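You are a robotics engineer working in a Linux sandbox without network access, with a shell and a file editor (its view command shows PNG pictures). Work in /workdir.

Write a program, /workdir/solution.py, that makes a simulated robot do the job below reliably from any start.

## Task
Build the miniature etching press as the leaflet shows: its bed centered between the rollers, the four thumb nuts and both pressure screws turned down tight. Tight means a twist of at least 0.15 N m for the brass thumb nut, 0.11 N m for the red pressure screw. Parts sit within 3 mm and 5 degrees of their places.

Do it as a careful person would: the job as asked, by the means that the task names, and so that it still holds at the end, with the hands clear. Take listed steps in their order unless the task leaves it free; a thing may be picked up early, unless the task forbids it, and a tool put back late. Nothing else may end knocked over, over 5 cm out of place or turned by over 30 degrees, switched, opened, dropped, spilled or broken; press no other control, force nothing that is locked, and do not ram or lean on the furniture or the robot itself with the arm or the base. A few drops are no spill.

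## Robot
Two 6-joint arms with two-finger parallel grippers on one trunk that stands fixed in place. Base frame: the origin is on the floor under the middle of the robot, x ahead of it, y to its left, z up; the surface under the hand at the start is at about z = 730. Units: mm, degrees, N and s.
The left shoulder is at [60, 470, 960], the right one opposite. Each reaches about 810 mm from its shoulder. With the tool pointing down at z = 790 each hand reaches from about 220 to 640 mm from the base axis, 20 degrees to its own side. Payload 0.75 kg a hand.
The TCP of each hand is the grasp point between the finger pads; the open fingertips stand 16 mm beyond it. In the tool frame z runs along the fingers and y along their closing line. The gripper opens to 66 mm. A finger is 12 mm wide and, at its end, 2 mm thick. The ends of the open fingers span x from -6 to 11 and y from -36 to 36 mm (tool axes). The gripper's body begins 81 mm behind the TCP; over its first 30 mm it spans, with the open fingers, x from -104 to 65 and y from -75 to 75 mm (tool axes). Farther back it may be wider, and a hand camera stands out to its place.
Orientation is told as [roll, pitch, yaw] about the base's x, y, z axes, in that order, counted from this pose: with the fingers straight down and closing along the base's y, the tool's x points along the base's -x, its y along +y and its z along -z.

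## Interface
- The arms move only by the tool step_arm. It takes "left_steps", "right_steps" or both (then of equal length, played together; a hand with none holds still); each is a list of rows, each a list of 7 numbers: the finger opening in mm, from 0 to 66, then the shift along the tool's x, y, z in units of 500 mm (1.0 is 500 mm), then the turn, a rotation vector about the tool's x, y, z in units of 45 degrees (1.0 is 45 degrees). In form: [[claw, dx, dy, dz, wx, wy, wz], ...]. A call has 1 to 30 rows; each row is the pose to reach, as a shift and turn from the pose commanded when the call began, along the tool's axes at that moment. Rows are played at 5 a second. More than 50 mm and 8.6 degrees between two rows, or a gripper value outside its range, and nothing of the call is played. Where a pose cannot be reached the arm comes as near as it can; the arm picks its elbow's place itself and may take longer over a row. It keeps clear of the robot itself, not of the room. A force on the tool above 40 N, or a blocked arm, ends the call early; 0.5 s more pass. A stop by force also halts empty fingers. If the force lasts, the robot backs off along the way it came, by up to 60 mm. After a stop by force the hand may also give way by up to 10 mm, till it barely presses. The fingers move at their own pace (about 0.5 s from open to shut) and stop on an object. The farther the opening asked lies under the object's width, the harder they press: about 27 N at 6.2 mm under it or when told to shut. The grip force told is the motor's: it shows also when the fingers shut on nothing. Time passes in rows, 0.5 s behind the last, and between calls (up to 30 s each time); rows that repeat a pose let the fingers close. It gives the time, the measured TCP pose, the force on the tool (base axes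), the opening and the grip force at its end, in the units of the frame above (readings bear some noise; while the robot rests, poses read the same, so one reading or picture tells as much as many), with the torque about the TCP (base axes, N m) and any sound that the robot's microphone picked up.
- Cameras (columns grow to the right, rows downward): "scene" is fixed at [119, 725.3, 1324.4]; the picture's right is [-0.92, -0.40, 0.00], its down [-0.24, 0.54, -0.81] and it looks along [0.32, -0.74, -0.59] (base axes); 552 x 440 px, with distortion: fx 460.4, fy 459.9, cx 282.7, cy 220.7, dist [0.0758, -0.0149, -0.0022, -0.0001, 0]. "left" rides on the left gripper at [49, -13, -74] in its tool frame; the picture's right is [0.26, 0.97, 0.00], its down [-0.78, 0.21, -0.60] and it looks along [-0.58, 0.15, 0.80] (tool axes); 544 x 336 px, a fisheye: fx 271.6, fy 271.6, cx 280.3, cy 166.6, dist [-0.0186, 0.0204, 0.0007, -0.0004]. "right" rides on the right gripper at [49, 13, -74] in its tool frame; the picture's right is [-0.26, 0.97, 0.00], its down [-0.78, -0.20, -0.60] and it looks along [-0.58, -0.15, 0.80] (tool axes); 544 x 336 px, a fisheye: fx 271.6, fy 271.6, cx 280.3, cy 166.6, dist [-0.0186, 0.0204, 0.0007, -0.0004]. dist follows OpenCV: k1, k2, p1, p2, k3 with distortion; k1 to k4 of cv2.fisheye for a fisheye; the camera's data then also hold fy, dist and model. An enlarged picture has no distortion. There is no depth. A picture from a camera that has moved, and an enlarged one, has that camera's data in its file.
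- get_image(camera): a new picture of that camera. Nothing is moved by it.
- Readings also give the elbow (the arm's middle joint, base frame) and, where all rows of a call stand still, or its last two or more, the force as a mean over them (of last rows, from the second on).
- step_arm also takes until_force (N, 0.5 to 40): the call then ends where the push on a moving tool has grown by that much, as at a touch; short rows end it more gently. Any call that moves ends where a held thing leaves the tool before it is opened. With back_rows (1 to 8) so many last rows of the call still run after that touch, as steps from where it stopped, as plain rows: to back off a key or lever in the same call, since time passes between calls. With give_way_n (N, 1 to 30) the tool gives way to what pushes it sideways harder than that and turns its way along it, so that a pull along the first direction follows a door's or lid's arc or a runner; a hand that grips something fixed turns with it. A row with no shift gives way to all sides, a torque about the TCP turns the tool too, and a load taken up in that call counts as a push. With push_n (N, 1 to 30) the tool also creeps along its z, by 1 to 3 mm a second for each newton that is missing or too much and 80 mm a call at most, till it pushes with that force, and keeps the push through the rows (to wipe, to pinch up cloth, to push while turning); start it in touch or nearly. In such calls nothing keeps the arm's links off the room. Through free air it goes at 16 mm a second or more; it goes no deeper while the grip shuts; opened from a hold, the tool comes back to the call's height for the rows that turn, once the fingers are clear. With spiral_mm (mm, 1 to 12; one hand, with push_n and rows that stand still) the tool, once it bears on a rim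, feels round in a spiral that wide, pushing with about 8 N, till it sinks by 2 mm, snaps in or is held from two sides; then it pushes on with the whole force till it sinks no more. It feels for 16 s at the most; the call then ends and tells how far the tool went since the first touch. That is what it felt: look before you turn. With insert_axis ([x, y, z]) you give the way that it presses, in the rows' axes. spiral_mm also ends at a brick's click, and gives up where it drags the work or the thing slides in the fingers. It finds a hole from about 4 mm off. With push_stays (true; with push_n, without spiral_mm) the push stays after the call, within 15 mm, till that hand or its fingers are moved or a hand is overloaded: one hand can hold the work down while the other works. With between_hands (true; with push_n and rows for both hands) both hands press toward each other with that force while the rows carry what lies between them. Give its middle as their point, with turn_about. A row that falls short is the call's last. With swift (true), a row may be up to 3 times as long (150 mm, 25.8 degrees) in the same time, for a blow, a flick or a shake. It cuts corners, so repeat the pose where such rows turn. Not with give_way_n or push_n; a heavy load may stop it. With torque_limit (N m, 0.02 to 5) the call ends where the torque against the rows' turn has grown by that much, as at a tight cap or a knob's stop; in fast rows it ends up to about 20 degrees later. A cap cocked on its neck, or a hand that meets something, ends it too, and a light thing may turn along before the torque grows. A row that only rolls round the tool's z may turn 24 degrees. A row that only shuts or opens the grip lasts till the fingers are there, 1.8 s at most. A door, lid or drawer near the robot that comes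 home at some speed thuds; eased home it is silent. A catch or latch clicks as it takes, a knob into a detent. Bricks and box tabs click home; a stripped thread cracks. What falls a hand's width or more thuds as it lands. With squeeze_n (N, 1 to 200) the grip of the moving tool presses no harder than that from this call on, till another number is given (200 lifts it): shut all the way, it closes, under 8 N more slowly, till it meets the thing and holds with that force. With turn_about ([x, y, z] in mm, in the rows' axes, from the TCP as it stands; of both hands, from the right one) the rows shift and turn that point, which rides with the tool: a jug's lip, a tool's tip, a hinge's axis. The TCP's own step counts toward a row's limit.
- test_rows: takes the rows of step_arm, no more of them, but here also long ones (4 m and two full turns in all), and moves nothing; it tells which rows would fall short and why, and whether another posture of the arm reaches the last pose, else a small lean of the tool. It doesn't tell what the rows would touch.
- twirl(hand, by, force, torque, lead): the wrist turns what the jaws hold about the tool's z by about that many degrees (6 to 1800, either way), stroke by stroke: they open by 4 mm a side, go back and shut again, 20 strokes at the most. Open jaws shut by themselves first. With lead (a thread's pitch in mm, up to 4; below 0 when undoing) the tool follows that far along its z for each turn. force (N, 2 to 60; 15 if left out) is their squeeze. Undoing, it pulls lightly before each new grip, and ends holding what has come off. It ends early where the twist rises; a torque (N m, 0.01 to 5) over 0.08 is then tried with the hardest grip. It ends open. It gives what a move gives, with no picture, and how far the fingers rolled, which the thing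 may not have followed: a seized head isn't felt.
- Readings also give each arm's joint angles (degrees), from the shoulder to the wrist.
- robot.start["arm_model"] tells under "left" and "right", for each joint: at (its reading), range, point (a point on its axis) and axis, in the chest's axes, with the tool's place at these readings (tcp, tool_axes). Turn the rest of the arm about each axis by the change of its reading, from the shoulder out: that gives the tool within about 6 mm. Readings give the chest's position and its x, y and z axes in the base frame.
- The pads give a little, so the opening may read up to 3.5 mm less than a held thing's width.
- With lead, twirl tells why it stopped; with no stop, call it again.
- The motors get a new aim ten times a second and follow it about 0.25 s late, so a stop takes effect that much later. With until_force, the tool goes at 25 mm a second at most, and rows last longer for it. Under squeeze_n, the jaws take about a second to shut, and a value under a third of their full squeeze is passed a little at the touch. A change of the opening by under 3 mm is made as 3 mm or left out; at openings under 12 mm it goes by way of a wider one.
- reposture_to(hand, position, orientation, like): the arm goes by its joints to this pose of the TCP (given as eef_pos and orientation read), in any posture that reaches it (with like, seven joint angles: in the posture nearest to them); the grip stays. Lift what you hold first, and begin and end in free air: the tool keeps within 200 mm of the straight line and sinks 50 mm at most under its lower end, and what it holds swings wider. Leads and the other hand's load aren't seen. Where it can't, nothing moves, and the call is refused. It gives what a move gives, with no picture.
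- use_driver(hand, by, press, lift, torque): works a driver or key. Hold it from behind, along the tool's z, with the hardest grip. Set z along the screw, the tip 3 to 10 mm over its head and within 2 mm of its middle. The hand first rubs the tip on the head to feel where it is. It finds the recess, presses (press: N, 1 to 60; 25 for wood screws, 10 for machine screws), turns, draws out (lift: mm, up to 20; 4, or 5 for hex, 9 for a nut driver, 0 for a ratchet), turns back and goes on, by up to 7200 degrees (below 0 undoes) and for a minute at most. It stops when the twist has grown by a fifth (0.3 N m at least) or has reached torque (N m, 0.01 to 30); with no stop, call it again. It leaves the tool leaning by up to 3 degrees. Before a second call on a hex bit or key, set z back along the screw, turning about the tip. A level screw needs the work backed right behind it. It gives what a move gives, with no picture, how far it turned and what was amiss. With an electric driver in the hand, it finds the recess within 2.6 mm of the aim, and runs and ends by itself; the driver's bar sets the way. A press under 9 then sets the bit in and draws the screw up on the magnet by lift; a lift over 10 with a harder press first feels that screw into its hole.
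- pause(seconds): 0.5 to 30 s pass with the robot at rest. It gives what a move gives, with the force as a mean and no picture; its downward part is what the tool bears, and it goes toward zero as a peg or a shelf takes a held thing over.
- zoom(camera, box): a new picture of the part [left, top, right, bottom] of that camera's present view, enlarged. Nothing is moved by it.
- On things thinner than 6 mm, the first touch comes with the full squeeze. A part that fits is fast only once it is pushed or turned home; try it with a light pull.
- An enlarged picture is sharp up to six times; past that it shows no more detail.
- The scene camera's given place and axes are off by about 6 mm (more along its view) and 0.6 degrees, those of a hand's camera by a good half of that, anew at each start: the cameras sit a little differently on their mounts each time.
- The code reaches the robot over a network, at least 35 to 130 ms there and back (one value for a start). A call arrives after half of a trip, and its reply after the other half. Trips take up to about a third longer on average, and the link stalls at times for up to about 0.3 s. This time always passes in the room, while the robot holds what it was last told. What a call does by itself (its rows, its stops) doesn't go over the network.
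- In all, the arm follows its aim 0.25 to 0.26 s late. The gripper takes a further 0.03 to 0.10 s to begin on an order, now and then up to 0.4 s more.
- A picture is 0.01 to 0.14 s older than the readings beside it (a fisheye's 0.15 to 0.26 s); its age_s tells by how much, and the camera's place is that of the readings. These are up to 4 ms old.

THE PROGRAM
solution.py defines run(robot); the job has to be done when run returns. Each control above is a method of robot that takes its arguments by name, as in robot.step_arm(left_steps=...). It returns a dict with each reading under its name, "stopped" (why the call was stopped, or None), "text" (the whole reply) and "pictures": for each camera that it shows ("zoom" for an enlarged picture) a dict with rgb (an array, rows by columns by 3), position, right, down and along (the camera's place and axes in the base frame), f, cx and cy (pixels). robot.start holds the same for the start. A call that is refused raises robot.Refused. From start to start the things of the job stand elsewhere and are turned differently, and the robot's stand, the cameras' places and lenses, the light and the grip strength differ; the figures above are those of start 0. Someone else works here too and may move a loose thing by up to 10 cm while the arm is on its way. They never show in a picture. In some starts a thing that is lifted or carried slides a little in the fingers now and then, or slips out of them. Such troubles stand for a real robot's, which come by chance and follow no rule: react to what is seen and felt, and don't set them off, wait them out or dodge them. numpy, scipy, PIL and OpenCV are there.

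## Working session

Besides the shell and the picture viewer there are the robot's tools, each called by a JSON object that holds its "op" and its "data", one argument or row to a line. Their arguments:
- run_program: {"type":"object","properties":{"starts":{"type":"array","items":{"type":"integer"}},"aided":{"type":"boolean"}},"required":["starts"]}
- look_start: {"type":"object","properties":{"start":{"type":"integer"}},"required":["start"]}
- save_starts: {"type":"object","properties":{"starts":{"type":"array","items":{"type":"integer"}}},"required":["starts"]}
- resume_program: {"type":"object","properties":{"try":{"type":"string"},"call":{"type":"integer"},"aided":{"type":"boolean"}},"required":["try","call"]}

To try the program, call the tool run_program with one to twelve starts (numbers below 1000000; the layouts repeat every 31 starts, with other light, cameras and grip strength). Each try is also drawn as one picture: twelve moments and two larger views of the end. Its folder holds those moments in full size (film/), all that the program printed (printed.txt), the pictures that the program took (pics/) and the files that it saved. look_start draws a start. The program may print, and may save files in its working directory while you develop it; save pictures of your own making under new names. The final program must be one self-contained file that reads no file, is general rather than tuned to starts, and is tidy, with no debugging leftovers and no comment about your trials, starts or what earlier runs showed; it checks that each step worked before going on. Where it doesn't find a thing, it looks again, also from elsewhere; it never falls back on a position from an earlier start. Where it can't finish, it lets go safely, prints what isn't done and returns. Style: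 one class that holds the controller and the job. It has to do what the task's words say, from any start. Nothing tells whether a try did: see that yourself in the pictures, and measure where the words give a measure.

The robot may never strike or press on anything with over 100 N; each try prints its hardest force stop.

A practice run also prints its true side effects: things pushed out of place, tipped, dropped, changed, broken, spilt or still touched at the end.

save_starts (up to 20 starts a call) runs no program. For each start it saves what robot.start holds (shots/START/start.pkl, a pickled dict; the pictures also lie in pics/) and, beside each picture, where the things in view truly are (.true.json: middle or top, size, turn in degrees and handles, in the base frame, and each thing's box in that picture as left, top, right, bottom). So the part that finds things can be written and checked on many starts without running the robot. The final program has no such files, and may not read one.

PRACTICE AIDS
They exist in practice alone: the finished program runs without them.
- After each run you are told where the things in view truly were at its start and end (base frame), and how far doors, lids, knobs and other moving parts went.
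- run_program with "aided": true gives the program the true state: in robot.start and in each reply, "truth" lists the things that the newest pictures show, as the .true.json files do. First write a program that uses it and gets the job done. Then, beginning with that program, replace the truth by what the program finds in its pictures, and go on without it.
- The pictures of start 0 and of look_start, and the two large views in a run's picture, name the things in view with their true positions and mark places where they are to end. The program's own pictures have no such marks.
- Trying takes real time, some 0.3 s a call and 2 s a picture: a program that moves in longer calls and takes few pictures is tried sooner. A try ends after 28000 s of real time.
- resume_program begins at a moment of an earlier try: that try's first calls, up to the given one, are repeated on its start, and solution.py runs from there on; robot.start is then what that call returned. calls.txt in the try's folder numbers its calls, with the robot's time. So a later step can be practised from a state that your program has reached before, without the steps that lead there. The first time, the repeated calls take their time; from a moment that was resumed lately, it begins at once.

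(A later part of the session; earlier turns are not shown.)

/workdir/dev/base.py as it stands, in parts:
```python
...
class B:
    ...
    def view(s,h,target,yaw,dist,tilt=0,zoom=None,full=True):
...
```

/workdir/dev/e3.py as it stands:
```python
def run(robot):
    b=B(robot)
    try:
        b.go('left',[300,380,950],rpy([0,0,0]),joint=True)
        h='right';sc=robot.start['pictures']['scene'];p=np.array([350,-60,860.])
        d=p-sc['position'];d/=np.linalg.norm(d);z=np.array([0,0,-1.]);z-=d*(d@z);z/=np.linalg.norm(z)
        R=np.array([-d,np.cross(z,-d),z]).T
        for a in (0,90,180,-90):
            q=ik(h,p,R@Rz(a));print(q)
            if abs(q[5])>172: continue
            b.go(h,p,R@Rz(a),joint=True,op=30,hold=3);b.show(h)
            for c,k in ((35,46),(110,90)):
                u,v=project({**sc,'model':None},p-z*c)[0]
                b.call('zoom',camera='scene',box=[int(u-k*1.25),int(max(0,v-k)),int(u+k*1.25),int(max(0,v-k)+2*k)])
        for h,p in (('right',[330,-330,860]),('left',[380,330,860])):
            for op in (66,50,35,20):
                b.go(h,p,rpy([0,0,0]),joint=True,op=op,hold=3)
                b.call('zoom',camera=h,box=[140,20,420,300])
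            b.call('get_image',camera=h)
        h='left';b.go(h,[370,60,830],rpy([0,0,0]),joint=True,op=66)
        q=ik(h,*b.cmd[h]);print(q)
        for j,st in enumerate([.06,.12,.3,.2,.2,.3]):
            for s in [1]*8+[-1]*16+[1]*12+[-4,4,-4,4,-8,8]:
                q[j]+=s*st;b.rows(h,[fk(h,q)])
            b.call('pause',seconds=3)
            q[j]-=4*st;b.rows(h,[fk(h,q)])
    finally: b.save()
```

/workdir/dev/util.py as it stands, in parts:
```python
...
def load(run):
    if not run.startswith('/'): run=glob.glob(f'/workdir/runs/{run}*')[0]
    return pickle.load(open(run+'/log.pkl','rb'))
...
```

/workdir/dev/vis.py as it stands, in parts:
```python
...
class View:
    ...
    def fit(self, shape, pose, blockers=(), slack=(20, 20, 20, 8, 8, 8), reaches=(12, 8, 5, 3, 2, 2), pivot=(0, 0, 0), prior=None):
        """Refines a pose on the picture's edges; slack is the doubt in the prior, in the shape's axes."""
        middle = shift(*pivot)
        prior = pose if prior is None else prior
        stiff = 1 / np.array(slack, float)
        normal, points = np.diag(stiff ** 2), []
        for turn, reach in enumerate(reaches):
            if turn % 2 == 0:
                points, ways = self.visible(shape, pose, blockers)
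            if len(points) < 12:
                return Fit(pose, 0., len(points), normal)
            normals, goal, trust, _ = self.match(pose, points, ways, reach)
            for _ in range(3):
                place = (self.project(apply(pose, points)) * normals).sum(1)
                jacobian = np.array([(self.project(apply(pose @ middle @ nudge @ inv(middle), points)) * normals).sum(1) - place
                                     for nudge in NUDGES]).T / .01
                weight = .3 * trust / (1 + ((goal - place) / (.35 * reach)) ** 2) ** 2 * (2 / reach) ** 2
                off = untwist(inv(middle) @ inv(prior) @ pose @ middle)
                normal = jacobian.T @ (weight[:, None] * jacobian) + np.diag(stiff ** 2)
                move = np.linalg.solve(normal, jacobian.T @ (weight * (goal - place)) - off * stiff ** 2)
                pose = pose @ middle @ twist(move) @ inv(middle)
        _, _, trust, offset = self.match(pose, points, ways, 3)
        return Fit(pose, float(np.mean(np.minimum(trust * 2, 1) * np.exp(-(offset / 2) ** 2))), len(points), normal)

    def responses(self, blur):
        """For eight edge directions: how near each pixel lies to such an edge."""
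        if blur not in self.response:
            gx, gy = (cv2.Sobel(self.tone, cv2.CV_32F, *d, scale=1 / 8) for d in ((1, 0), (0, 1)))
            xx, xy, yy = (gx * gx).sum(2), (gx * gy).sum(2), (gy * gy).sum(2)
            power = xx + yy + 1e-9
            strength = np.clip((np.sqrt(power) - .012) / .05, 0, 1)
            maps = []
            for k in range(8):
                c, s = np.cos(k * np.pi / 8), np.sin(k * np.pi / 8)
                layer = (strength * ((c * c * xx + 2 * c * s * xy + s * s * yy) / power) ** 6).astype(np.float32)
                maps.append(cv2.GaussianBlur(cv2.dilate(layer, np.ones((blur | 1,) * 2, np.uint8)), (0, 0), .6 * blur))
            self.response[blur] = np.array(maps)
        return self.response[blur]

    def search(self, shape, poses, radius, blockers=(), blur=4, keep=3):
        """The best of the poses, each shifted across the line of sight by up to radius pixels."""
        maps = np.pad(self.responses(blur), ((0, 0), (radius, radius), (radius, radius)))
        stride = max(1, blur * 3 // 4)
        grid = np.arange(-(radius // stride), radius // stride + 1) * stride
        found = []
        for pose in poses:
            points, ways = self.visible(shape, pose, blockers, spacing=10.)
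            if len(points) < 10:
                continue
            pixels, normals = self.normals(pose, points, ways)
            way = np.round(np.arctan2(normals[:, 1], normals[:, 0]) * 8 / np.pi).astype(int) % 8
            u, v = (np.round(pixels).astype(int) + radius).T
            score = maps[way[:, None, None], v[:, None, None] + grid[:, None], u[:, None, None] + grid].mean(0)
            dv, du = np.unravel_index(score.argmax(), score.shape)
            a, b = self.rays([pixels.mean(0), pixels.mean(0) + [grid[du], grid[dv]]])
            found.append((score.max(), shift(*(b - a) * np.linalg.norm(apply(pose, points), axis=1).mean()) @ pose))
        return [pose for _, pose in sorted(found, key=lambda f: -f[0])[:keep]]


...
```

View /workdir/pics/a.png

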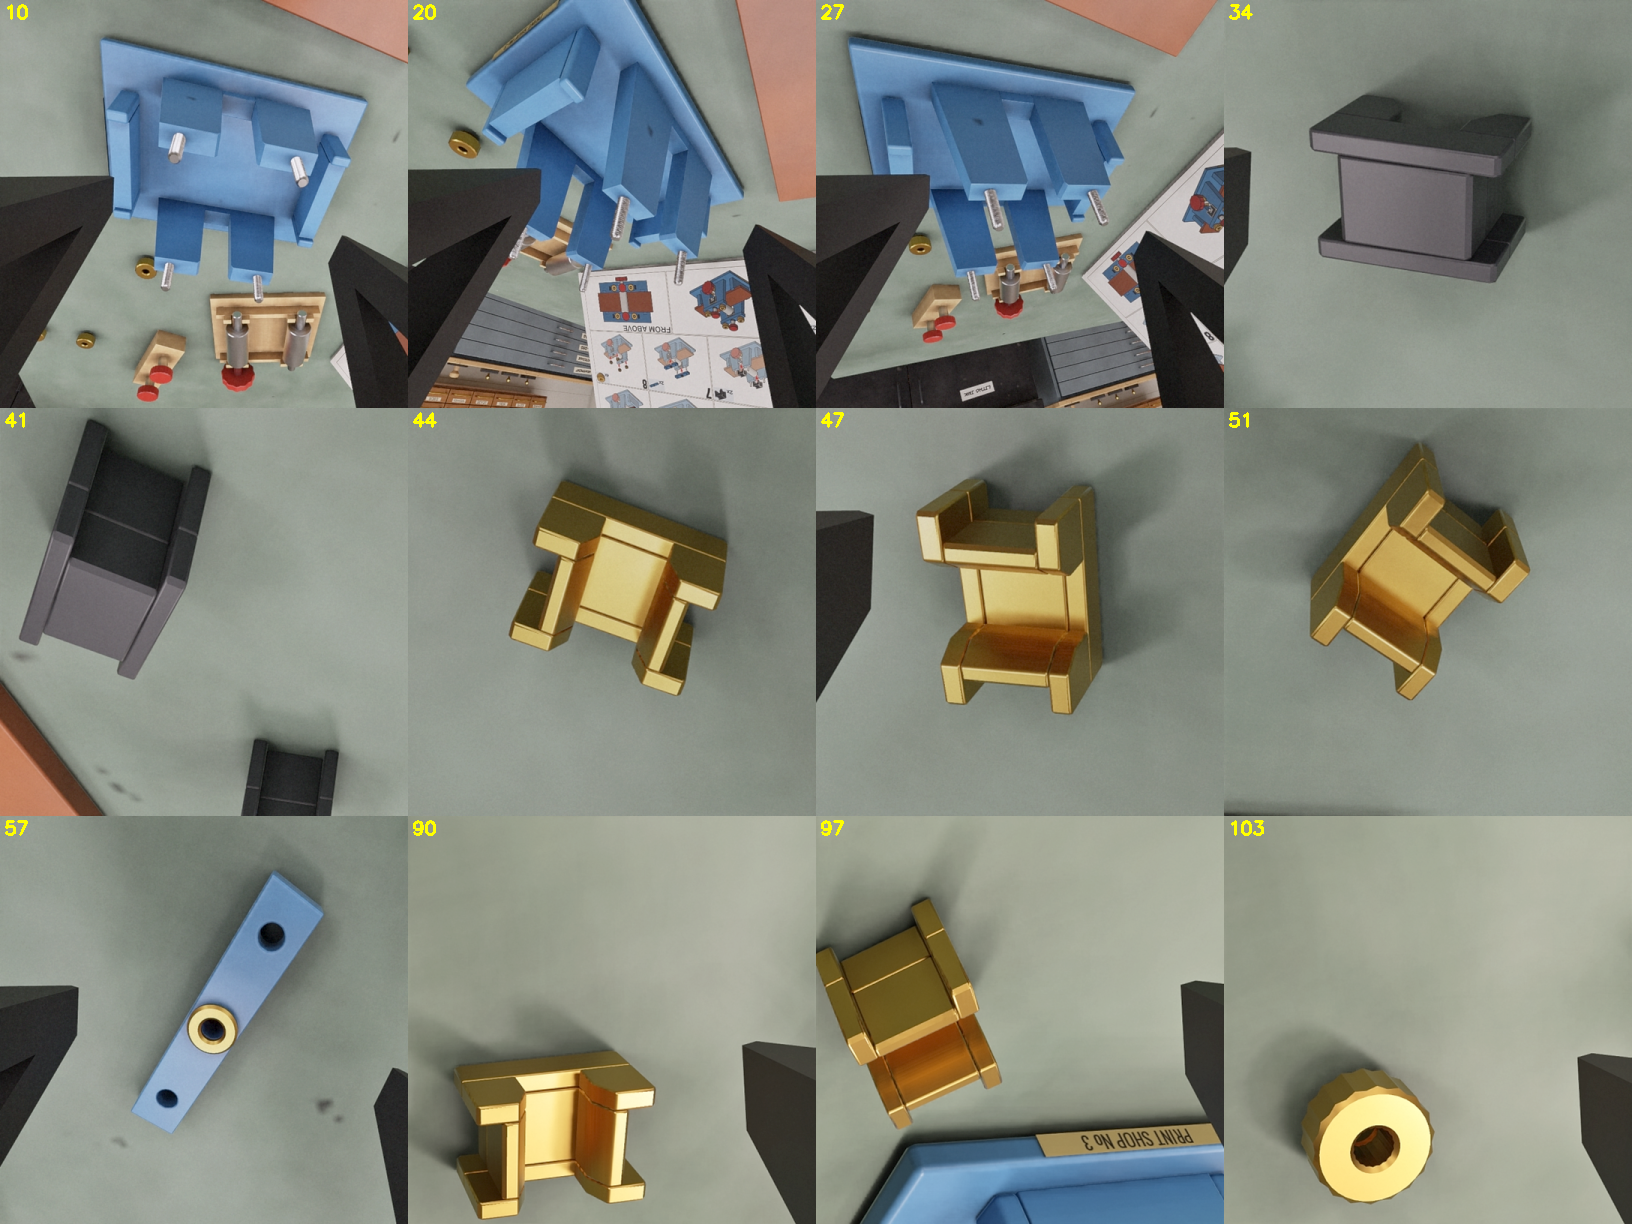

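```bash
mkdir -p /workdir/src; cd /workdir; cat > src/a_geo.py <<'E'
"""Builds the miniature etching press with two soft arms, guided by the hand cameras.

Poses are 4x4 matrices in mm; angles are in degrees.
"""
from itertools import product
from types import SimpleNamespace as Record

import cv2
import numpy as np
from scipy.optimize import least_squares
from scipy.spatial import ConvexHull
from scipy.spatial.transform import Rotation

TABLE = 730.


# ---------------------------------------------------------------- poses

def rot(axis, degrees):
    c, s = np.cos(np.radians(degrees)), np.sin(np.radians(degrees))
    i, j = {'x': (1, 2), 'y': (2, 0), 'z': (0, 1)}[axis]
    pose = np.eye(4)
    pose[i, i], pose[i, j], pose[j, i], pose[j, j] = c, -s, s, c
    return pose


def shift(x=0., y=0., z=0.):
    pose = np.eye(4)
    pose[:3, 3] = x, y, z
    return pose


def twist(v):
    """The pose for a shift and a rotation vector."""
    pose = shift(*v[:3])
    pose[:3, :3] = Rotation.from_rotvec(np.array(v[3:], float), degrees=True).as_matrix()
    return pose


def untwist(pose):
    return np.r_[pose[:3, 3], Rotation.from_matrix(pose[:3, :3]).as_rotvec(degrees=True)]


def inv(pose):
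    back = np.eye(4)
    back[:3, :3] = pose[:3, :3].T
    back[:3, 3] = -pose[:3, :3].T @ pose[:3, 3]
    return back


def apply(pose, points):
    return np.asarray(points, float) @ pose[:3, :3].T + pose[:3, 3]


def unit(v):
    v = np.asarray(v, float)
    return v / (np.linalg.norm(v, axis=-1, keepdims=True) + 1e-12)


def norm(v):
    return float(np.linalg.norm(v))


def wrap(angle, period=360.):
    return (angle + period / 2) % period - period / 2


def angle(a, b):
    return float(np.degrees(np.arccos(np.clip(unit(a) @ unit(b), -1, 1))))


def heading(v):
    return float(np.degrees(np.arctan2(v[1], v[0])))


def placed(pose, position):
    """The same orientation at another position."""
    return shift(*(np.asarray(position, float) - pose[:3, 3])) @ pose


def aligned(pose, own, way):
    """The pose, turned about its origin as little as it takes to point its vector `own` along `way`."""
    now = pose[:3, :3] @ own
    return placed(twist([0, 0, 0, *unit(np.cross(now, way)) * angle(now, way)]) @ pose, pose[:3, 3])


def blend(a, b, share):
    return a @ twist(untwist(inv(a) @ b) * share)


UP = np.array([0., 0., 1.])
DOWN = rot('y', 180)
NUDGES = [twist(.01 * row) for row in np.eye(6)]


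# ---------------------------------------------------------------- the arms' links

UPPER_ARM, FOREARM, HAND = np.array([60., 0., 300.]), 300., 199.8
JOINT_LOW, JOINT_HIGH = np.array([-170, -95, 24, -165, 14, -168.]), np.array([170, 66, 170, 165, 120, 168.])


def shoulder(side):
    return np.array([60., 470. * side, 960.])


def forward(side, q):
    return (shift(*shoulder(side)) @ rot('z', -side * q[0]) @ rot('y', q[1]) @ shift(*UPPER_ARM) @ rot('y', q[2])
            @ shift(z=FOREARM) @ rot('z', -side * q[3]) @ rot('y', q[4]) @ rot('z', -side * q[5]) @ shift(z=HAND))


def wrist(side, pose):
    """The wrist as seen from the shoulder."""
    return pose[:3, 3] - HAND * pose[:3, 2] - shoulder(side)


def inverse(side, pose):
    w, upper = wrist(side, pose), norm(UPPER_ARM)
    crook = np.arctan2(UPPER_ARM[0], UPPER_ARM[2])
    bend = np.arccos(np.clip((w @ w - upper ** 2 - FOREARM ** 2) / (2 * upper * FOREARM), -1, 1))
    lean = np.arctan2(np.hypot(w[0], w[1]), w[2]) - np.arctan2(FOREARM * np.sin(bend), upper + FOREARM * np.cos(bend))
    rest = (rot('z', heading(w)) @ rot('y', np.degrees(lean + bend))).T @ pose
    return np.array([-side * heading(w), np.degrees(lean - crook), np.degrees(bend + crook), -side * heading(rest[:2, 2]),
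                     angle(rest[:3, 2], UP), -side * heading([-rest[2, 0], rest[2, 1]])])

E
cat > src/b_shape.py <<'E'

# ---------------------------------------------------------------- shapes made of convex pieces

def piece(corners=None, lines=(), rings=(), rods=()):
    solids = [] if corners is None else [np.unique(ConvexHull(corners).equations.round(5), axis=0)]
    return Record(solids=solids, lines=list(lines), rings=list(rings), rods=list(rods), samples={},
                  corners=np.zeros((0, 3)) if corners is None else np.asarray(corners, float))


def join(*pieces):
    return Record(**{key: sum((getattr(p, key) for p in pieces), []) for key in ('solids', 'lines', 'rings', 'rods')},
                  corners=np.concatenate([p.corners for p in pieces]), samples={})


def loft(a, b):
    """The solid between two outlines with matching corners."""
    a, b = np.array(a, float), np.array(b, float)
    return piece(np.r_[a, b], [line for i in range(len(a)) for line in ((a[i], a[i - 1]), (b[i], b[i - 1]), (a[i], b[i]))])


def prism(outline, y0, y1):
    return loft(*([(x, y, z) for x, z in outline] for y in (y0, y1)))


def block(x0, x1, y0, y1, z0, z1):
    return prism([(x0, z0), (x1, z0), (x1, z1), (x0, z1)], y0, y1)


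def circle(centre, axis, radius):
    u = unit(np.cross(axis, [1, .1, .2])) * radius
    return np.array(centre, float), u, np.cross(unit(axis), u)


def ring(centre, radius):
    return piece(rings=[circle(centre, UP, radius)])


def rod(a, b, radius, rims=(0, 1)):
    a, b = np.array(a, float), np.array(b, float)
    _, u, v = circle(a, b - a, radius)
    t = np.arange(16)[:, None] * np.pi / 8
    rim = np.cos(t) * u + np.sin(t) * v
    return piece(np.r_[a + rim, b + rim], rings=[((a, b)[i], u, v) for i in rims], rods=[(a, b, radius)])


def spaced(a, b, step):
    n = int(norm(b - a) / step + .5)
    return a + (b - a) * ((np.arange(n) + .75) / (n + .5))[:, None]


def edges(shape, step, eye=None):
    """Points on a shape's edges, and on the outlines of its rods as seen from eye, with their directions."""
    if step not in shape.samples:
        points = [spaced(a, b, step) for a, b in shape.lines]
        ways = [np.tile(unit(b - a), (len(p), 1)) for p, (a, b) in zip(points, shape.lines)]
        for centre, u, v in shape.rings:
            n = max(10, int(2 * np.pi * norm(u) / step))
            t = np.arange(n)[:, None] * 2 * np.pi / n
            points.append(centre + np.cos(t) * u + np.sin(t) * v)
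            ways.append(unit(np.cos(t) * v - np.sin(t) * u))
        shape.samples[step] = np.concatenate(points), np.concatenate(ways)
    points, ways = ([part] for part in shape.samples[step])
    for a, b, radius in shape.rods if eye is not None else ():
        axis, spine = unit(b - a), spaced(a, b, step)
        out = eye - a - axis * ((eye - a) @ axis)
        c = min(radius / (norm(out) + 1e-9), 1.)
        for s in (-1, 1):
            points.append(spine + radius * (c * unit(out) + s * np.sqrt(1 - c * c) * np.cross(axis, unit(out))))
            ways.append(np.tile(axis, (len(spine), 1)))
    return np.concatenate(points), np.concatenate(ways)


def hides(shape, points, eye, grow):
    """Which of the points the shape, grown by so much, hides from eye (all in its own axes)."""
    hidden = np.zeros(len(points), bool)
    for planes in shape.solids:
        near = points @ planes[:, :3].T + planes[:, 3] - grow
        slope = planes[:, :3] @ eye + planes[:, 3] - grow - near
        cut = -near / np.where(np.abs(slope) < 1e-9, 1e-9, slope)
        hidden |= np.where(slope < 0, cut, 0).max(1) < np.where(slope >= 0, cut, 1).min(1)
    return hidden


def gap(a, pose_a, b, pose_b, enough=25.):
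    """About how much room there is between two shapes; below zero they overlap."""
    room = enough
    for first, second, into in ((a, b, inv(pose_b) @ pose_a), (b, a, inv(pose_a) @ pose_b)):
        points = apply(into, np.r_[first.corners, edges(first, 4.)[0]])
        points = points[((points > second.corners.min(0) - room) & (points < second.corners.max(0) + room)).all(1)]
        for planes in second.solids if len(points) else ():
            room = min(room, (points @ planes[:, :3].T + planes[:, 3]).max(1).min())
    return room


def frame_shape():
    pieces = [block(-85, 85, -60, 60, 0, 9.5)]
    for y in (-1, 1):
        pieces.append(block(-10.6, 10.6, y * 36.2, y * 48, 9.5, 17.9))
        for x in (-1, 1):
            pieces += [prism([(x * 10.6, 9.5), (x * 48, 9.5), (x * 40, 82.2), (x * 10.6, 82.2)], y * 36.2, y * 48),
                       rod((x * 30, y * 42, 82.2), (x * 30, y * 42, 103), 2.9, rims=(0,)), ring((x * 30, y * 42, 104), 2.2),
                       block(x * 62.9, x * 73.6, y * 29.5, y * 35.7, 9.5, 47.2)]
    return join(*pieces, *(block(x * 62.2, x * 74, -29.5, 29.5, 9.5, 43.2) for x in (-1, 1)))


def bearing_shape(half, floor, throat, mouth, flare, up):
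    """A flanged U whose mouth points along up * z; floor and flare are heights from its back."""
    back, top = -up * half, up * half
    pieces = []
    for y0, y1, x in ((-9.5, -6.5, 13.9), (6.5, 9.5, 13.9), (-6.5, 6.5, 10.)):
        pieces.append(block(-x, x, y0, y1, back, back + up * floor))
        pieces += [prism([(s * throat, back + up * floor), (s * x, back + up * floor), (s * x, top), (s * mouth, top),
                          (s * throat, back + up * flare)], y0, y1) for s in (-1, 1)]
    return join(*pieces)


def bridge_shape():
    return join(block(-42, 42, -8, 8, -5, 4.9), rod((0, 0, 4.9), (0, 0, 8.1), 6.8), ring((0, 0, 8.1), 2.75),
                ring((0, 0, 8.1), 4.05), *(ring((x, 0, z), 3.43) for x in (-30, 30) for z in (-5, 4.9)))


def nut_shape():
    return join(rod((0, 0, -7), (0, 0, -2), 5.1, rims=(0,)), rod((0, 0, -2), (0, 0, 6.2), 9.7),
                ring((0, 0, 7), 8.93), ring((0, 0, 7), 4.), ring((0, 0, 6.2), 3.2))


def screw_shape():
    return join(rod((0, 0, -22), (0, 0, -6), 3., rims=(0,)), rod((0, 0, -6), (0, 0, 12), 6., rims=(0,)),
                rod((0, 0, 12), (0, 0, 20.9), 12.7), ring((0, 0, 22), 11.85))


def roller_shape(wheel):
    pieces = [rod((0, -31, 0), (0, 31, 0), 13.), rod((0, 31, 0), (0, 53.7, 0), 4.95, rims=(1,)),
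              rod((0, -31, 0), (0, -62 if wheel else -53.7, 0), 4.95, rims=(1,))]
    return join(*pieces, *[rod((0, -62, 0), (0, -73.8, 0), 21.2)] * wheel)


def finger_point(x, up, side, opening, outer):
    return np.array([x, side * (opening / 2 + (1.6 + .44 * up if outer else .05 + .095 * up)), 16 - up])


def finger_shape(opening):
    """The tapering ends of both fingers, in the tool's axes."""
    pieces = []
    for side in (-1, 1):
        outline = [[finger_point(x, up, side, opening, outer) for x, outer in
                    ((-1.5 - .344 * up, 0), (8.4 + .2 * up, 0), (8.4 + .2 * up, 1), (-1.5 - .344 * up, 1))] for up in (0, 42)]
        a, b = np.array(outline)
        window = [(finger_point(2.35, 18, side, opening, 0), finger_point(x, 42, side, opening, 0)) for x in (7.25, -6.05)]
        pieces.append(piece(np.r_[a, b], [*zip(a, b), *window, (a[0], a[1]), (a[1], a[2])]))
    return join(*pieces)


def hand_shape(opening):
    """The whole gripper, in the tool's axes."""
    roots = [loft(*([finger_point(x, up, side, opening, outer) for x, outer in ((x0, 0), (x1, 0), (x1, 1), (x0, 1))]
                    for up, x0, x1 in levels)) for side in (-1, 1)
             for levels in (((42, -16, 17), (56, -21, 32)), ((56, -21, 32), (80, -24, 32)))]
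    return join(finger_shape(opening), *roots, block(-30, 40, -60, 60, -130, -64), block(-104, 65, -75, 75, -130, -81))

E
cat > src/c_vis.py <<'E'

# ---------------------------------------------------------------- pictures (points are in the camera's axes)

def make_view(picture):
    told = shift(*picture['position'])
    told[:3, :3] = Rotation.from_matrix(np.array([picture[k] for k in ('right', 'down', 'along')]).T).as_matrix()
    rgb = np.ascontiguousarray(picture['rgb'])
    r, g, b = np.moveaxis(np.log(cv2.GaussianBlur(rgb.astype(np.float32), (0, 0), .8) + 14), 2, 0)
    return Record(rgb=rgb, told=told, size=np.array(rgb.shape[1::-1]), tone=np.dstack([(r + g + b) / 3, 1.2 * (r - g), .9 * (b - g)]),
                  f=np.array([picture['f'], picture.get('fy', picture['f'])]), centre=np.array([picture['cx'], picture['cy']]),
                  fisheye=np.r_[picture['dist'][::-1], 1] if picture.get('model') == 'fisheye' else None, responses={})


def project(view, points):
    p = np.atleast_2d(points)
    if view.fisheye is None:
        return p[:, :2] / np.maximum(p[:, 2:], 1.) * view.f + view.centre
    r = np.hypot(p[:, 0], p[:, 1]) + 1e-9
    t = np.arctan2(r, p[:, 2])
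    return p[:, :2] * (t * np.polyval(view.fisheye, t * t) / r)[:, None] * view.f + view.centre


def rays(view, pixels):
    xy = (np.atleast_2d(pixels) - view.centre) / view.f
    if view.fisheye is None:
        return unit(np.c_[xy, np.ones(len(xy))])
    t = bent = np.linalg.norm(xy, axis=1, keepdims=True) + 1e-9
    for _ in range(5):
        t = bent / np.polyval(view.fisheye, t * t)
    return np.c_[xy / bent * np.sin(t), np.cos(t)]


def inside(view, pixels, margin=3):
    return ((pixels >= margin) & (pixels <= view.size - 1 - margin)).all(-1)


def visible(view, shape, pose, blockers, spacing=6.):
    """The edge points that the picture should show, and their directions, in the shape's axes."""
    eye = inv(pose)[:3, 3]
    step = float(2 ** (np.round(2 * np.log2(spacing * norm(pose[:3, 3]) / view.f[0])) / 2))
    points, ways = edges(shape, step, eye)
    seen = apply(pose, points)
    keep = inside(view, project(view, seen)) & (seen[:, 2] > 15) & (np.abs((ways * unit(eye - points)).sum(1)) < .97)
    for other, place, grow in [(shape, pose, -.12), *blockers]:
        back = inv(place)
        keep[keep] = ~hides(other, apply(back, seen[keep]), back[:3, 3], grow)
    return points[keep], ways[keep]


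def normals_at(view, pose, points, ways):
    pixels = project(view, apply(pose, points))
    along = unit(project(view, apply(pose, points + .2 * ways)) - pixels)
    return pixels, np.c_[-along[:, 1], along[:, 0]]


def match(view, pixels, normals, reach):
    """For each edge point: how far along its normal the likeliest colour step lies, and how clear that step is."""
    offsets = np.arange(-np.ceil(reach) - 2, np.ceil(reach) + 2.1)
    profile = 0
    for side in (-1.5, 0, 1.5):
        at = (pixels[:, None] + normals[:, None] * offsets[:, None] + side * normals[:, None, ::-1] * [1, -1]).astype(np.float32)
        profile = profile + cv2.remap(view.tone, at[..., 0], at[..., 1], cv2.INTER_LINEAR, borderMode=cv2.BORDER_REPLICATE) / 3
    slope = np.linalg.norm(profile[:, 2:] - profile[:, :-2], axis=2) / 2
    left, mid, right = slope[:, :-2], slope[:, 1:-1], slope[:, 2:]
    peak = (mid >= left) & (mid > right) & (mid > .012)
    offset = np.where(peak, offsets[2:-2] + .5 * (left - right) / np.minimum(left - 2 * mid + right, -1e-9), 0)
    trust = peak * np.minimum(mid / .07, 1) * (1 + np.minimum(mid, .3))
    best = np.argmax(trust / (1 + (offset / (.4 * reach)) ** 2), axis=1)
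    return offset[np.arange(len(best)), best], trust[np.arange(len(best)), best]


def fit(view, shape, pose, blockers, slack, reaches=(12, 8, 5, 3, 2, 2), prior=None):
    """Refines a pose on the picture's edges; slack is the doubt in the prior, in the shape's axes."""
    prior = pose if prior is None else prior
    stiff = 1 / np.array(slack, float) ** 2
    information = np.diag(stiff)
    for turn, reach in enumerate(reaches):
        if turn % 2 == 0:
            points, ways = visible(view, shape, pose, blockers)
        if len(points) < 12:
            return Record(pose=pose, score=0., count=len(points), information=information)
        pixels, normals = normals_at(view, pose, points, ways)
        offset, trust = match(view, pixels, normals, reach)
        goal = (pixels * normals).sum(1) + offset
        for _ in range(3):
            place, *nudged = ((project(view, apply(pose @ n, points)) * normals).sum(1) for n in [np.eye(4), *NUDGES])
            jacobian = (np.array(nudged) - place).T / .01
            weight = .3 * trust / (1 + ((goal - place) / (.35 * reach)) ** 2) ** 2 * (2 / reach) ** 2
            information = jacobian.T @ (weight[:, None] * jacobian) + np.diag(stiff)
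            pull = jacobian.T @ (weight * (goal - place)) - untwist(inv(prior) @ pose) * stiff
            pose = pose @ twist(np.linalg.solve(information, pull))
    offset, trust = match(view, *normals_at(view, pose, points, ways), 3)
    score = float(np.mean(np.minimum(trust * 2, 1) * np.exp(-(offset / 2) ** 2)))
    return Record(pose=pose, score=score, count=len(points), information=information)


def responses(view, blur):
    """For eight edge directions: how near each pixel lies to such an edge."""
    if blur not in view.responses:
        gx, gy = (cv2.Sobel(view.tone, cv2.CV_32F, *d, scale=1 / 8) for d in ((1, 0), (0, 1)))
        xx, xy, yy = (gx * gx).sum(2), (gx * gy).sum(2), (gy * gy).sum(2)
        power = xx + yy + 1e-9
        strength = np.clip((np.sqrt(power) - .012) / .05, 0, 1)
        maps = []
        for k in range(8):
            c, s = np.cos(k * np.pi / 8), np.sin(k * np.pi / 8)
            layer = (strength * ((c * c * xx + 2 * c * s * xy + s * s * yy) / power) ** 6).astype(np.float32)
            maps.append(cv2.GaussianBlur(cv2.dilate(layer, np.ones((blur | 1,) * 2, np.uint8)), (0, 0), .6 * blur))
        view.responses[blur] = np.array(maps)
    return view.responses[blur]


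def search(view, shape, poses, blockers, radius, blur=5, keep=3):
    """The best of the poses, each shifted across the line of sight by up to radius pixels."""
    maps = np.pad(responses(view, blur), ((0, 0), (radius, radius), (radius, radius)))
    stride = max(1, blur * 3 // 4)
    grid = np.arange(-(radius // stride), radius // stride + 1) * stride
    found = []
    for pose in poses:
        points, ways = visible(view, shape, pose, blockers, spacing=10.)
        if len(points) < 10:
            continue
        pixels, normals = normals_at(view, pose, points, ways)
        way = np.round(np.arctan2(normals[:, 1], normals[:, 0]) * 8 / np.pi).astype(int) % 8
        u, v = (np.round(pixels).astype(int) + radius).T
        score = maps[way[:, None, None], v[:, None, None] + grid[:, None], u[:, None, None] + grid].mean(0)
        dv, du = np.unravel_index(score.argmax(), score.shape)
        a, b = rays(view, [pixels.mean(0), pixels.mean(0) + [grid[du], grid[dv]]])
        found.append((score.max(), shift(*(b - a) * np.linalg.norm(apply(pose, points), axis=1).mean()) @ pose))
    return [pose for _, pose in sorted(found, key=lambda f: -f[0])[:keep]]

E
cat src/a_geo.py src/b_shape.py src/c_vis.py > dev/lib.py; cd dev; python3 -c "
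from lib import *
import pickle
np.set_printoptions(precision=2,suppress=True,linewidth=200)
for s in range(0,20,2):
    d=pickle.load(open(f'../shots/{s}/start.pkl','rb'))
    for h,sd in (('left',1),('right',-1)):
        T=shift(*d[h+'_eef_pos']);T[:3,:3]=Rotation.from_euler('xyz',d[h+'_orientation'],degrees=True).as_matrix();T=T@DOWN
        q=np.array(d[h+'_joint angles'])[[0,1,3,4,5,6]]
        v=make_view(d['pictures'][h])
        print(s,h,T[:3,3],inverse(sd,T)-q,untwist(inv(T)@forward(sd,q))[:3],untwist(inv(T)@v.told),v.f,v.centre)
print(d.keys())
"
```

```text
0 left [ 278.5   78.1 1074.9] [ 0.05 -0.07  0.03 -0.08  0.02  0.05] [-0.26 -0.22  0.36] [ 48.75 -13.43 -73.71 -31.02 -24.02  72.45] [271.6 271.6] [280.3 166.6]
0 right [ 323.7 -140.1  997.3] [-0.03 -0.07  0.05 -0.01 -0.01  0.06] [0.05 0.37 0.21] [ 48.47  11.56 -74.14 -25.61 -33.43 100.73] [271.6 271.6] [280.3 166.6]
2 left [ 284.7   47.8 1071.2] [ 0.06 -0.12  0.17 -0.05 -0.06  0.06] [-0.46 -0.19  0.12] [ 48.53 -13.11 -73.8  -31.07 -24.04  72.54] [271.6 271.6] [280.3 166.6]
2 right [ 355.3 -219.7 1017.2] [ 0.   -0.06  0.04 -0.03 -0.08  0.1 ] [0.1  0.05 0.15] [ 48.53  11.43 -74.41 -25.56 -33.44 100.85] [271.6 271.6] [280.3 166.6]
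4 left [418.  285.1 981.6] [ 0.03 -0.15  0.1  -0.03 -0.09  0.03] [-0.22  0.01  0.58] [ 48.77 -13.29 -73.82 -31.12 -23.9   72.49] [271.6 271.6] [280.3 166.6]
4 right [ 333.  -112.9  982.5] [ 0.03 -0.11  0.08 -0.04 -0.    0.01] [-0.31  0.22  0.46] [ 48.58  11.67 -74.24 -25.61 -33.31 100.87] [271.6 271.6] [280.3 166.6]
6 left [ 327.3  135.2 1016. ] [-0.   -0.13  0.07 -0.   -0.05 -0.01] [-0.12 -0.19  0.66] [ 48.88 -13.58 -73.87 -31.07 -24.02  72.4 ] [271.6 271.6] [280.3 166.6]
6 right [ 326.3 -134.6 1042.3] [ 0.05 -0.08  0.16 -0.1  -0.09  0.14] [-0.23  0.23 -0.19] [ 48.5   11.67 -74.45 -25.56 -33.4  100.75] [271.6 271.6] [280.3 166.6]
8 left [371.6 189.7 998.6] [-0.02 -0.08  0.09 -0.01  0.04  0.07] [-0.29 -0.52  0.16] [ 48.84 -13.31 -73.48 -31.04 -23.96  72.5 ] [271.6 271.6] [280.3 166.6]
8 right [ 388.  -150.2  954. ] [ 0.08 -0.01  0.06 -0.02 -0.03  0.18] [-0.51 -0.34 -0.22] [ 48.37  11.26 -74.78 -25.57 -33.27 100.77] [271.6 271.6] [280.3 166.6]
10 left [ 345.7   67.8 1001.9] [ 0.06 -0.11  0.15 -0.13 -0.06  0.15] [-0.3  -0.25  0.13] [ 48.67 -13.24 -73.7  -31.07 -24.01  72.51] [271.6 271.6] [280.3 166.6]
10 right [ 335.4 -249.1 1072.2] [ 0.02 -0.13  0.14 -0.09 -0.08  0.12] [-0.26  0.39  0.02] [ 48.15  11.77 -74.5  -25.63 -33.34 100.79] [271.6 271.6] [280.3 166.6]
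12 left [351.1  24.9 952.7] [ 0.03 -0.09  0.15 -0.05 -0.04  0.12] [-0.33 -0.25  0.04] [ 48.66 -13.37 -74.15 -31.15 -24.07  72.46] [271.6 271.6] [280.3 166.6]
12 right [ 433.4 -370.3 1011.3] [ 0.03 -0.05  0.14  0.04 -0.06  0.02] [-0.5  -0.21 -0.4 ] [ 48.48  11.69 -74.38 -25.77 -33.5  100.76] [271.6 271.6] [280.3 166.6]
14 left [ 329.3  128.6 1053.8] [-0.   -0.12  0.07 -0.02 -0.02  0.09] [-0.16 -0.35  0.49] [ 47.59 -13.1  -72.2  -31.12 -24.    72.41] [271.6 271.6] [280.3 166.6]
14 right [ 326.  -134.3  994.6] [ 0.01 -0.03  0.09 -0.    0.02  0.1 ] [-0.34  0.33 -0.23] [ 48.57  11.56 -74.24 -25.74 -33.41 100.73] [271.6 271.6] [280.3 166.6]
16 left [ 340.5   94.5 1013.2] [-0.02 -0.02  0.07 -0.1   0.05  0.07] [ 0.13 -0.65 -0.21] [ 48.98 -13.37 -73.88 -31.06 -24.02  72.35] [271.6 271.6] [280.3 166.6]
16 right [ 434.1 -288.8 1013.7] [ 0.01 -0.12  0.15 -0.03 -0.13  0.  ] [-0.22  0.14  0.08] [ 48.63  12.11 -74.61 -25.64 -33.36 100.71] [271.6 271.6] [280.3 166.6]
18 left [393.2 271.  999. ] [-0.03 -0.01  0.07 -0.04  0.04  0.07] [-0.21 -0.54 -0.31] [ 49.1  -13.08 -73.84 -31.14 -23.93  72.33] [271.6 271.6] [280.3 166.6]
18 right [ 348.1  -47.4 1030.1] [-0.01 -0.18  0.31 -0.04 -0.14  0.1 ] [-0.13  0.52 -0.02] [ 48.28  11.67 -74.71 -25.63 -33.29 100.66] [271.6 271.6] [280.3 166.6]
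dict_keys(['stopped', 'text', 't', 'left_eef_pos', 'left_orientation', 'left_ft_force', 'left_moment', 'left_gripper_width', 'left_gripper_force', 'left_joint angles', 'left_elbow', 'right_eef_pos', 'right_orientation', 'right_ft_force', 'right_moment', 'right_gripper_width', 'right_gripper_force', 'right_joint angles', 'right_elbow', 'chest position', 'chest axes', 'pictures', 'arm_model'])
```

```bash
cd /workdir; cat > src/d_core.py <<'E'

FRAME = frame_shape()
EYES = {'left': twist([48.8, -13.3, -73.8, -31.1, -24., 72.45]), 'right': twist([48.5, 11.7, -74.4, -25.6, -33.4, 100.8])}


class PressBuilder:
    """The controller for both arms, and the job."""

    def __init__(self, robot):
        self.robot, self.reading = robot, robot.start
        self.left, self.right = self.arms = [
            Record(name=name, side=side, slots=slots, eye=EYES[name], opening=66., held=None, grip=None,
                   droop=np.array([0, .5, .3, 0, .8, 0]), command=None)
            for name, side, slots in (('left', 1, slice(0, 6)), ('right', -1, slice(6, 12)))]
        # What the joints' readings are off by, for both arms, and the frame's x, y and turn.
        self.belief = np.zeros(15)
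        self.doubt = np.diag(np.r_[[2, 2, 2, 3.5, 3.5, 3.5] * 2, 50, 50, 20] ** 2)
        self.things = []

    # ------------------------------------------------------------ readings and motion

    def call(self, control, **arguments):
        reply = getattr(self.robot, control)(**arguments)
        if 'left_eef_pos' in reply:
            for arm in self.arms:
                key = arm.name + '_joint angles'
                moved = np.abs(np.subtract(reply[key], self.reading[key])).max()
                self.doubt[arm.slots, arm.slots] += np.eye(6) * min(.002 * moved, .1)
            self.reading = reply
        return reply

    def read_joints(self, arm):
        pose = shift(*self.reading[arm.name + '_eef_pos'])
        pose[:3, :3] = Rotation.from_euler('xyz', self.reading[arm.name + '_orientation'], degrees=True).as_matrix()
        return inverse(arm.side, pose @ DOWN)

    def tool(self, arm):
        """Where the tool truly is."""
        return forward(arm.side, self.read_joints(arm) + self.belief[arm.slots])

    def width(self, arm):
        return self.reading[arm.name + '_gripper_width']

    def aim(self, arm, pose):
        """The command that brings the tool to this true pose."""
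        return forward(arm.side, inverse(arm.side, pose) - self.belief[arm.slots] - arm.droop)

    def play(self, arm, commands, **options):
        """Sends one row for each command; returns why the arm stopped early, if it did."""
        for first in range(0, len(commands), 20):
            chunk = commands[first:first + 20]
            rows = [[float(arm.opening), *(untwist(inv(arm.command) @ c) / [500, 500, 500, 45, 45, 45]).tolist()] for c in chunk]
            reply = self.call('step_arm', **{arm.name + '_steps': rows}, **options)
            arm.command = chunk[-1]
            if reply['stopped']:
                arm.command = forward(arm.side, self.read_joints(arm) - arm.droop)
                return reply['stopped']
        return None

    def glide(self, arm, poses, pace=12., rest=1, **options):
        """Moves along straight lines through true poses, by `pace` mm a row."""
        commands = [arm.command]
        for goal in (self.aim(arm, pose) for pose in poses):
            start = commands[-1]
            way = untwist(inv(start) @ goal)
            count = int(max(norm(way[:3]) / pace, norm(way[3:]) / 6)) + 1
            commands += [blend(start, goal, (k + 1) / count) for k in range(count)]
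        return self.play(arm, commands[1:] + commands[-1:] * rest, **options)

    def sweep(self, arm, pose):
        """Commands that take the arm to a true pose by its joints."""
        start, goal = inverse(arm.side, arm.command), inverse(arm.side, self.aim(arm, pose))
        for count in range(2, 99):
            share = np.linspace(0, 1, count)
            share = (share + share * share * (3 - 2 * share)) / 2
            commands = [forward(arm.side, start + (goal - start) * s) for s in share]
            steps = np.array([untwist(inv(a) @ b) for a, b in zip(commands, commands[1:])])
            if np.linalg.norm(steps[:, :3], axis=1).max() < 42 and np.linalg.norm(steps[:, 3:], axis=1).max() < 8:
                break
        return commands[1:] + commands[-1:]

    def reposture(self, arm, pose):
        command = self.aim(arm, pose)
        self.call('reposture_to', hand=arm.name, position=command[:3, 3].tolist(),
                  orientation=Rotation.from_matrix((command @ DOWN)[:3, :3]).as_euler('xyz', degrees=True).tolist(),
                  like=np.insert(inverse(arm.side, command), 2, 0).tolist())
        arm.command = command

    def set_opening(self, arm, opening, **options):
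        arm.opening = opening
        return self.play(arm, [arm.command], **options)

    # ------------------------------------------------------------ looking

    def picture(self, arm):
        return make_view(self.call('get_image', camera=arm.name)['pictures'][arm.name])

    def zoom(self, arm, point, radius):
        """An enlarged picture of what lies within radius of a point given in the camera's axes."""
        u, v = project(self.lens(arm), point)[0]
        half = np.clip(272 * radius / norm(point), 36, 166)
        u, v = np.clip(u, half, 543 - half), np.clip(v, half, 335 - half)
        box = [int(u - half), int(v - half), int(u + half), int(v + half)]
        return make_view(self.call('zoom', camera=arm.name, box=box)['pictures']['zoom'])

    def lens(self, arm):
        return Record(fisheye=np.array([.0204, -.0186, 1]), f=271.6, centre=np.array([280.3, 166.6]))

    def calibrate_eye(self, arm):
        """Finds how the camera sits on the hand from the fingers in its picture."""
        self.set_opening(arm, 30)
        fingers, nominal = finger_shape(self.width(arm)), inv(EYES[arm.name])
        view = self.zoom(arm, apply(nominal, [0, 0, 0]), 45)
        fits = [fit(view, fingers, pose, (), (5, 5, 5, .35, .35, .35), (20, 16, 12, 8, 5, 3, 2, 2), nominal)
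                for pose in search(view, fingers, [nominal @ shift(z=z) for z in (-5, 0, 5)], (), 70, blur=8)]
        best = max(fits, key=lambda f: f.score)
        arm.eye = inv(best.pose)
        return best
E
cat > dev/harness.py <<'E'


# ================================================================ DEV
import pickle, time
np.set_printoptions(precision=2, suppress=True, linewidth=220)
class Dev(PressBuilder):
    def __init__(s, robot):
        super().__init__(robot); s.log = []; s.n = 0; s.rec('start', {}, robot.start)
    def rec(s, name, kw, r):
        d = {k: v for k, v in r.items() if k != 'pictures'}
        d['pics'] = {c: {**{k: v for k, v in p.items() if k != 'rgb'}, 'png': cv2.imencode('.png', np.ascontiguousarray(p['rgb'][:, :, ::-1]))[1]} for c, p in (r.get('pictures') or {}).items()}
        s.log.append((s.n, name, kw, d, dict(belief=s.belief.copy(), arms={a.name: dict(eye=a.eye, command=a.command, droop=a.droop.copy(), grip=a.grip) for a in s.arms})))
    def call(s, control, **kw):
        t = time.time(); r = super().call(control, **kw); s.n += 1; s.rec(control, kw, r); s.log[-1][3]['real'] = time.time() - t
        if r.get('stopped'): print(s.n, 'STOP', control, r['stopped'])
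        return r
    def save(s): pickle.dump(s.log, open('log.pkl', 'wb'))
    def show(s, a, tag=''):
        L = s.reading; h = a.name
        print(s.n, tag, 't', L['t'], 'tool', s.tool(a)[:3, 3], 'dq', s.read_joints(a) - inverse(a.side, a.command), 'F', L[h + '_ft_force'], 'w', L[h + '_gripper_width'], L[h + '_gripper_force'])
E
cat > dev/x1.py <<'E'
def P(x,y,z,yaw=0,pitch=0,roll=0): return shift(x,y,z)@rot('z',yaw)@rot('x',roll)@rot('y',pitch)@DOWN
def run(robot):
    s=Dev(robot)
    try:
        for a in s.arms:
            s.reposture(a,P(330,a.side*400,1000,0,18)); s.show(a,'rep'); print(s.reading['text'][:200] if a.side==1 else '')
        for a in s.arms:
            f=s.calibrate_eye(a); print(a.name,'eye',round(f.score,2),untwist(EYES[a.name]@f.pose))
            g=a.side
            for p in (P(330,g*400,1000,0,18),P(500,g*330,980,0,8),P(400,g*170,1000,-g*20,10),P(270,g*70,1000,0,16)):
                a.opening=66
                s.play(a,s.sweep(a,p)); s.picture(a)
                s.set_opening(a,0); s.picture(a)
            s.play(a,s.sweep(a,P(330,g*450,1000)))
    finally: s.save()
E
cat > build.sh <<'E'
#!/bin/sh
cd /workdir; cat src/[a-z]_*.py > dev/lib.py
if [ -n "$1" ]; then cat dev/lib.py dev/harness.py dev/$1.py > solution.py; else cp dev/lib.py solution.py; fi
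python3 -m py_compile solution.py
E
chmod +x build.sh; ./build.sh x1
```

```text
(no output)
```

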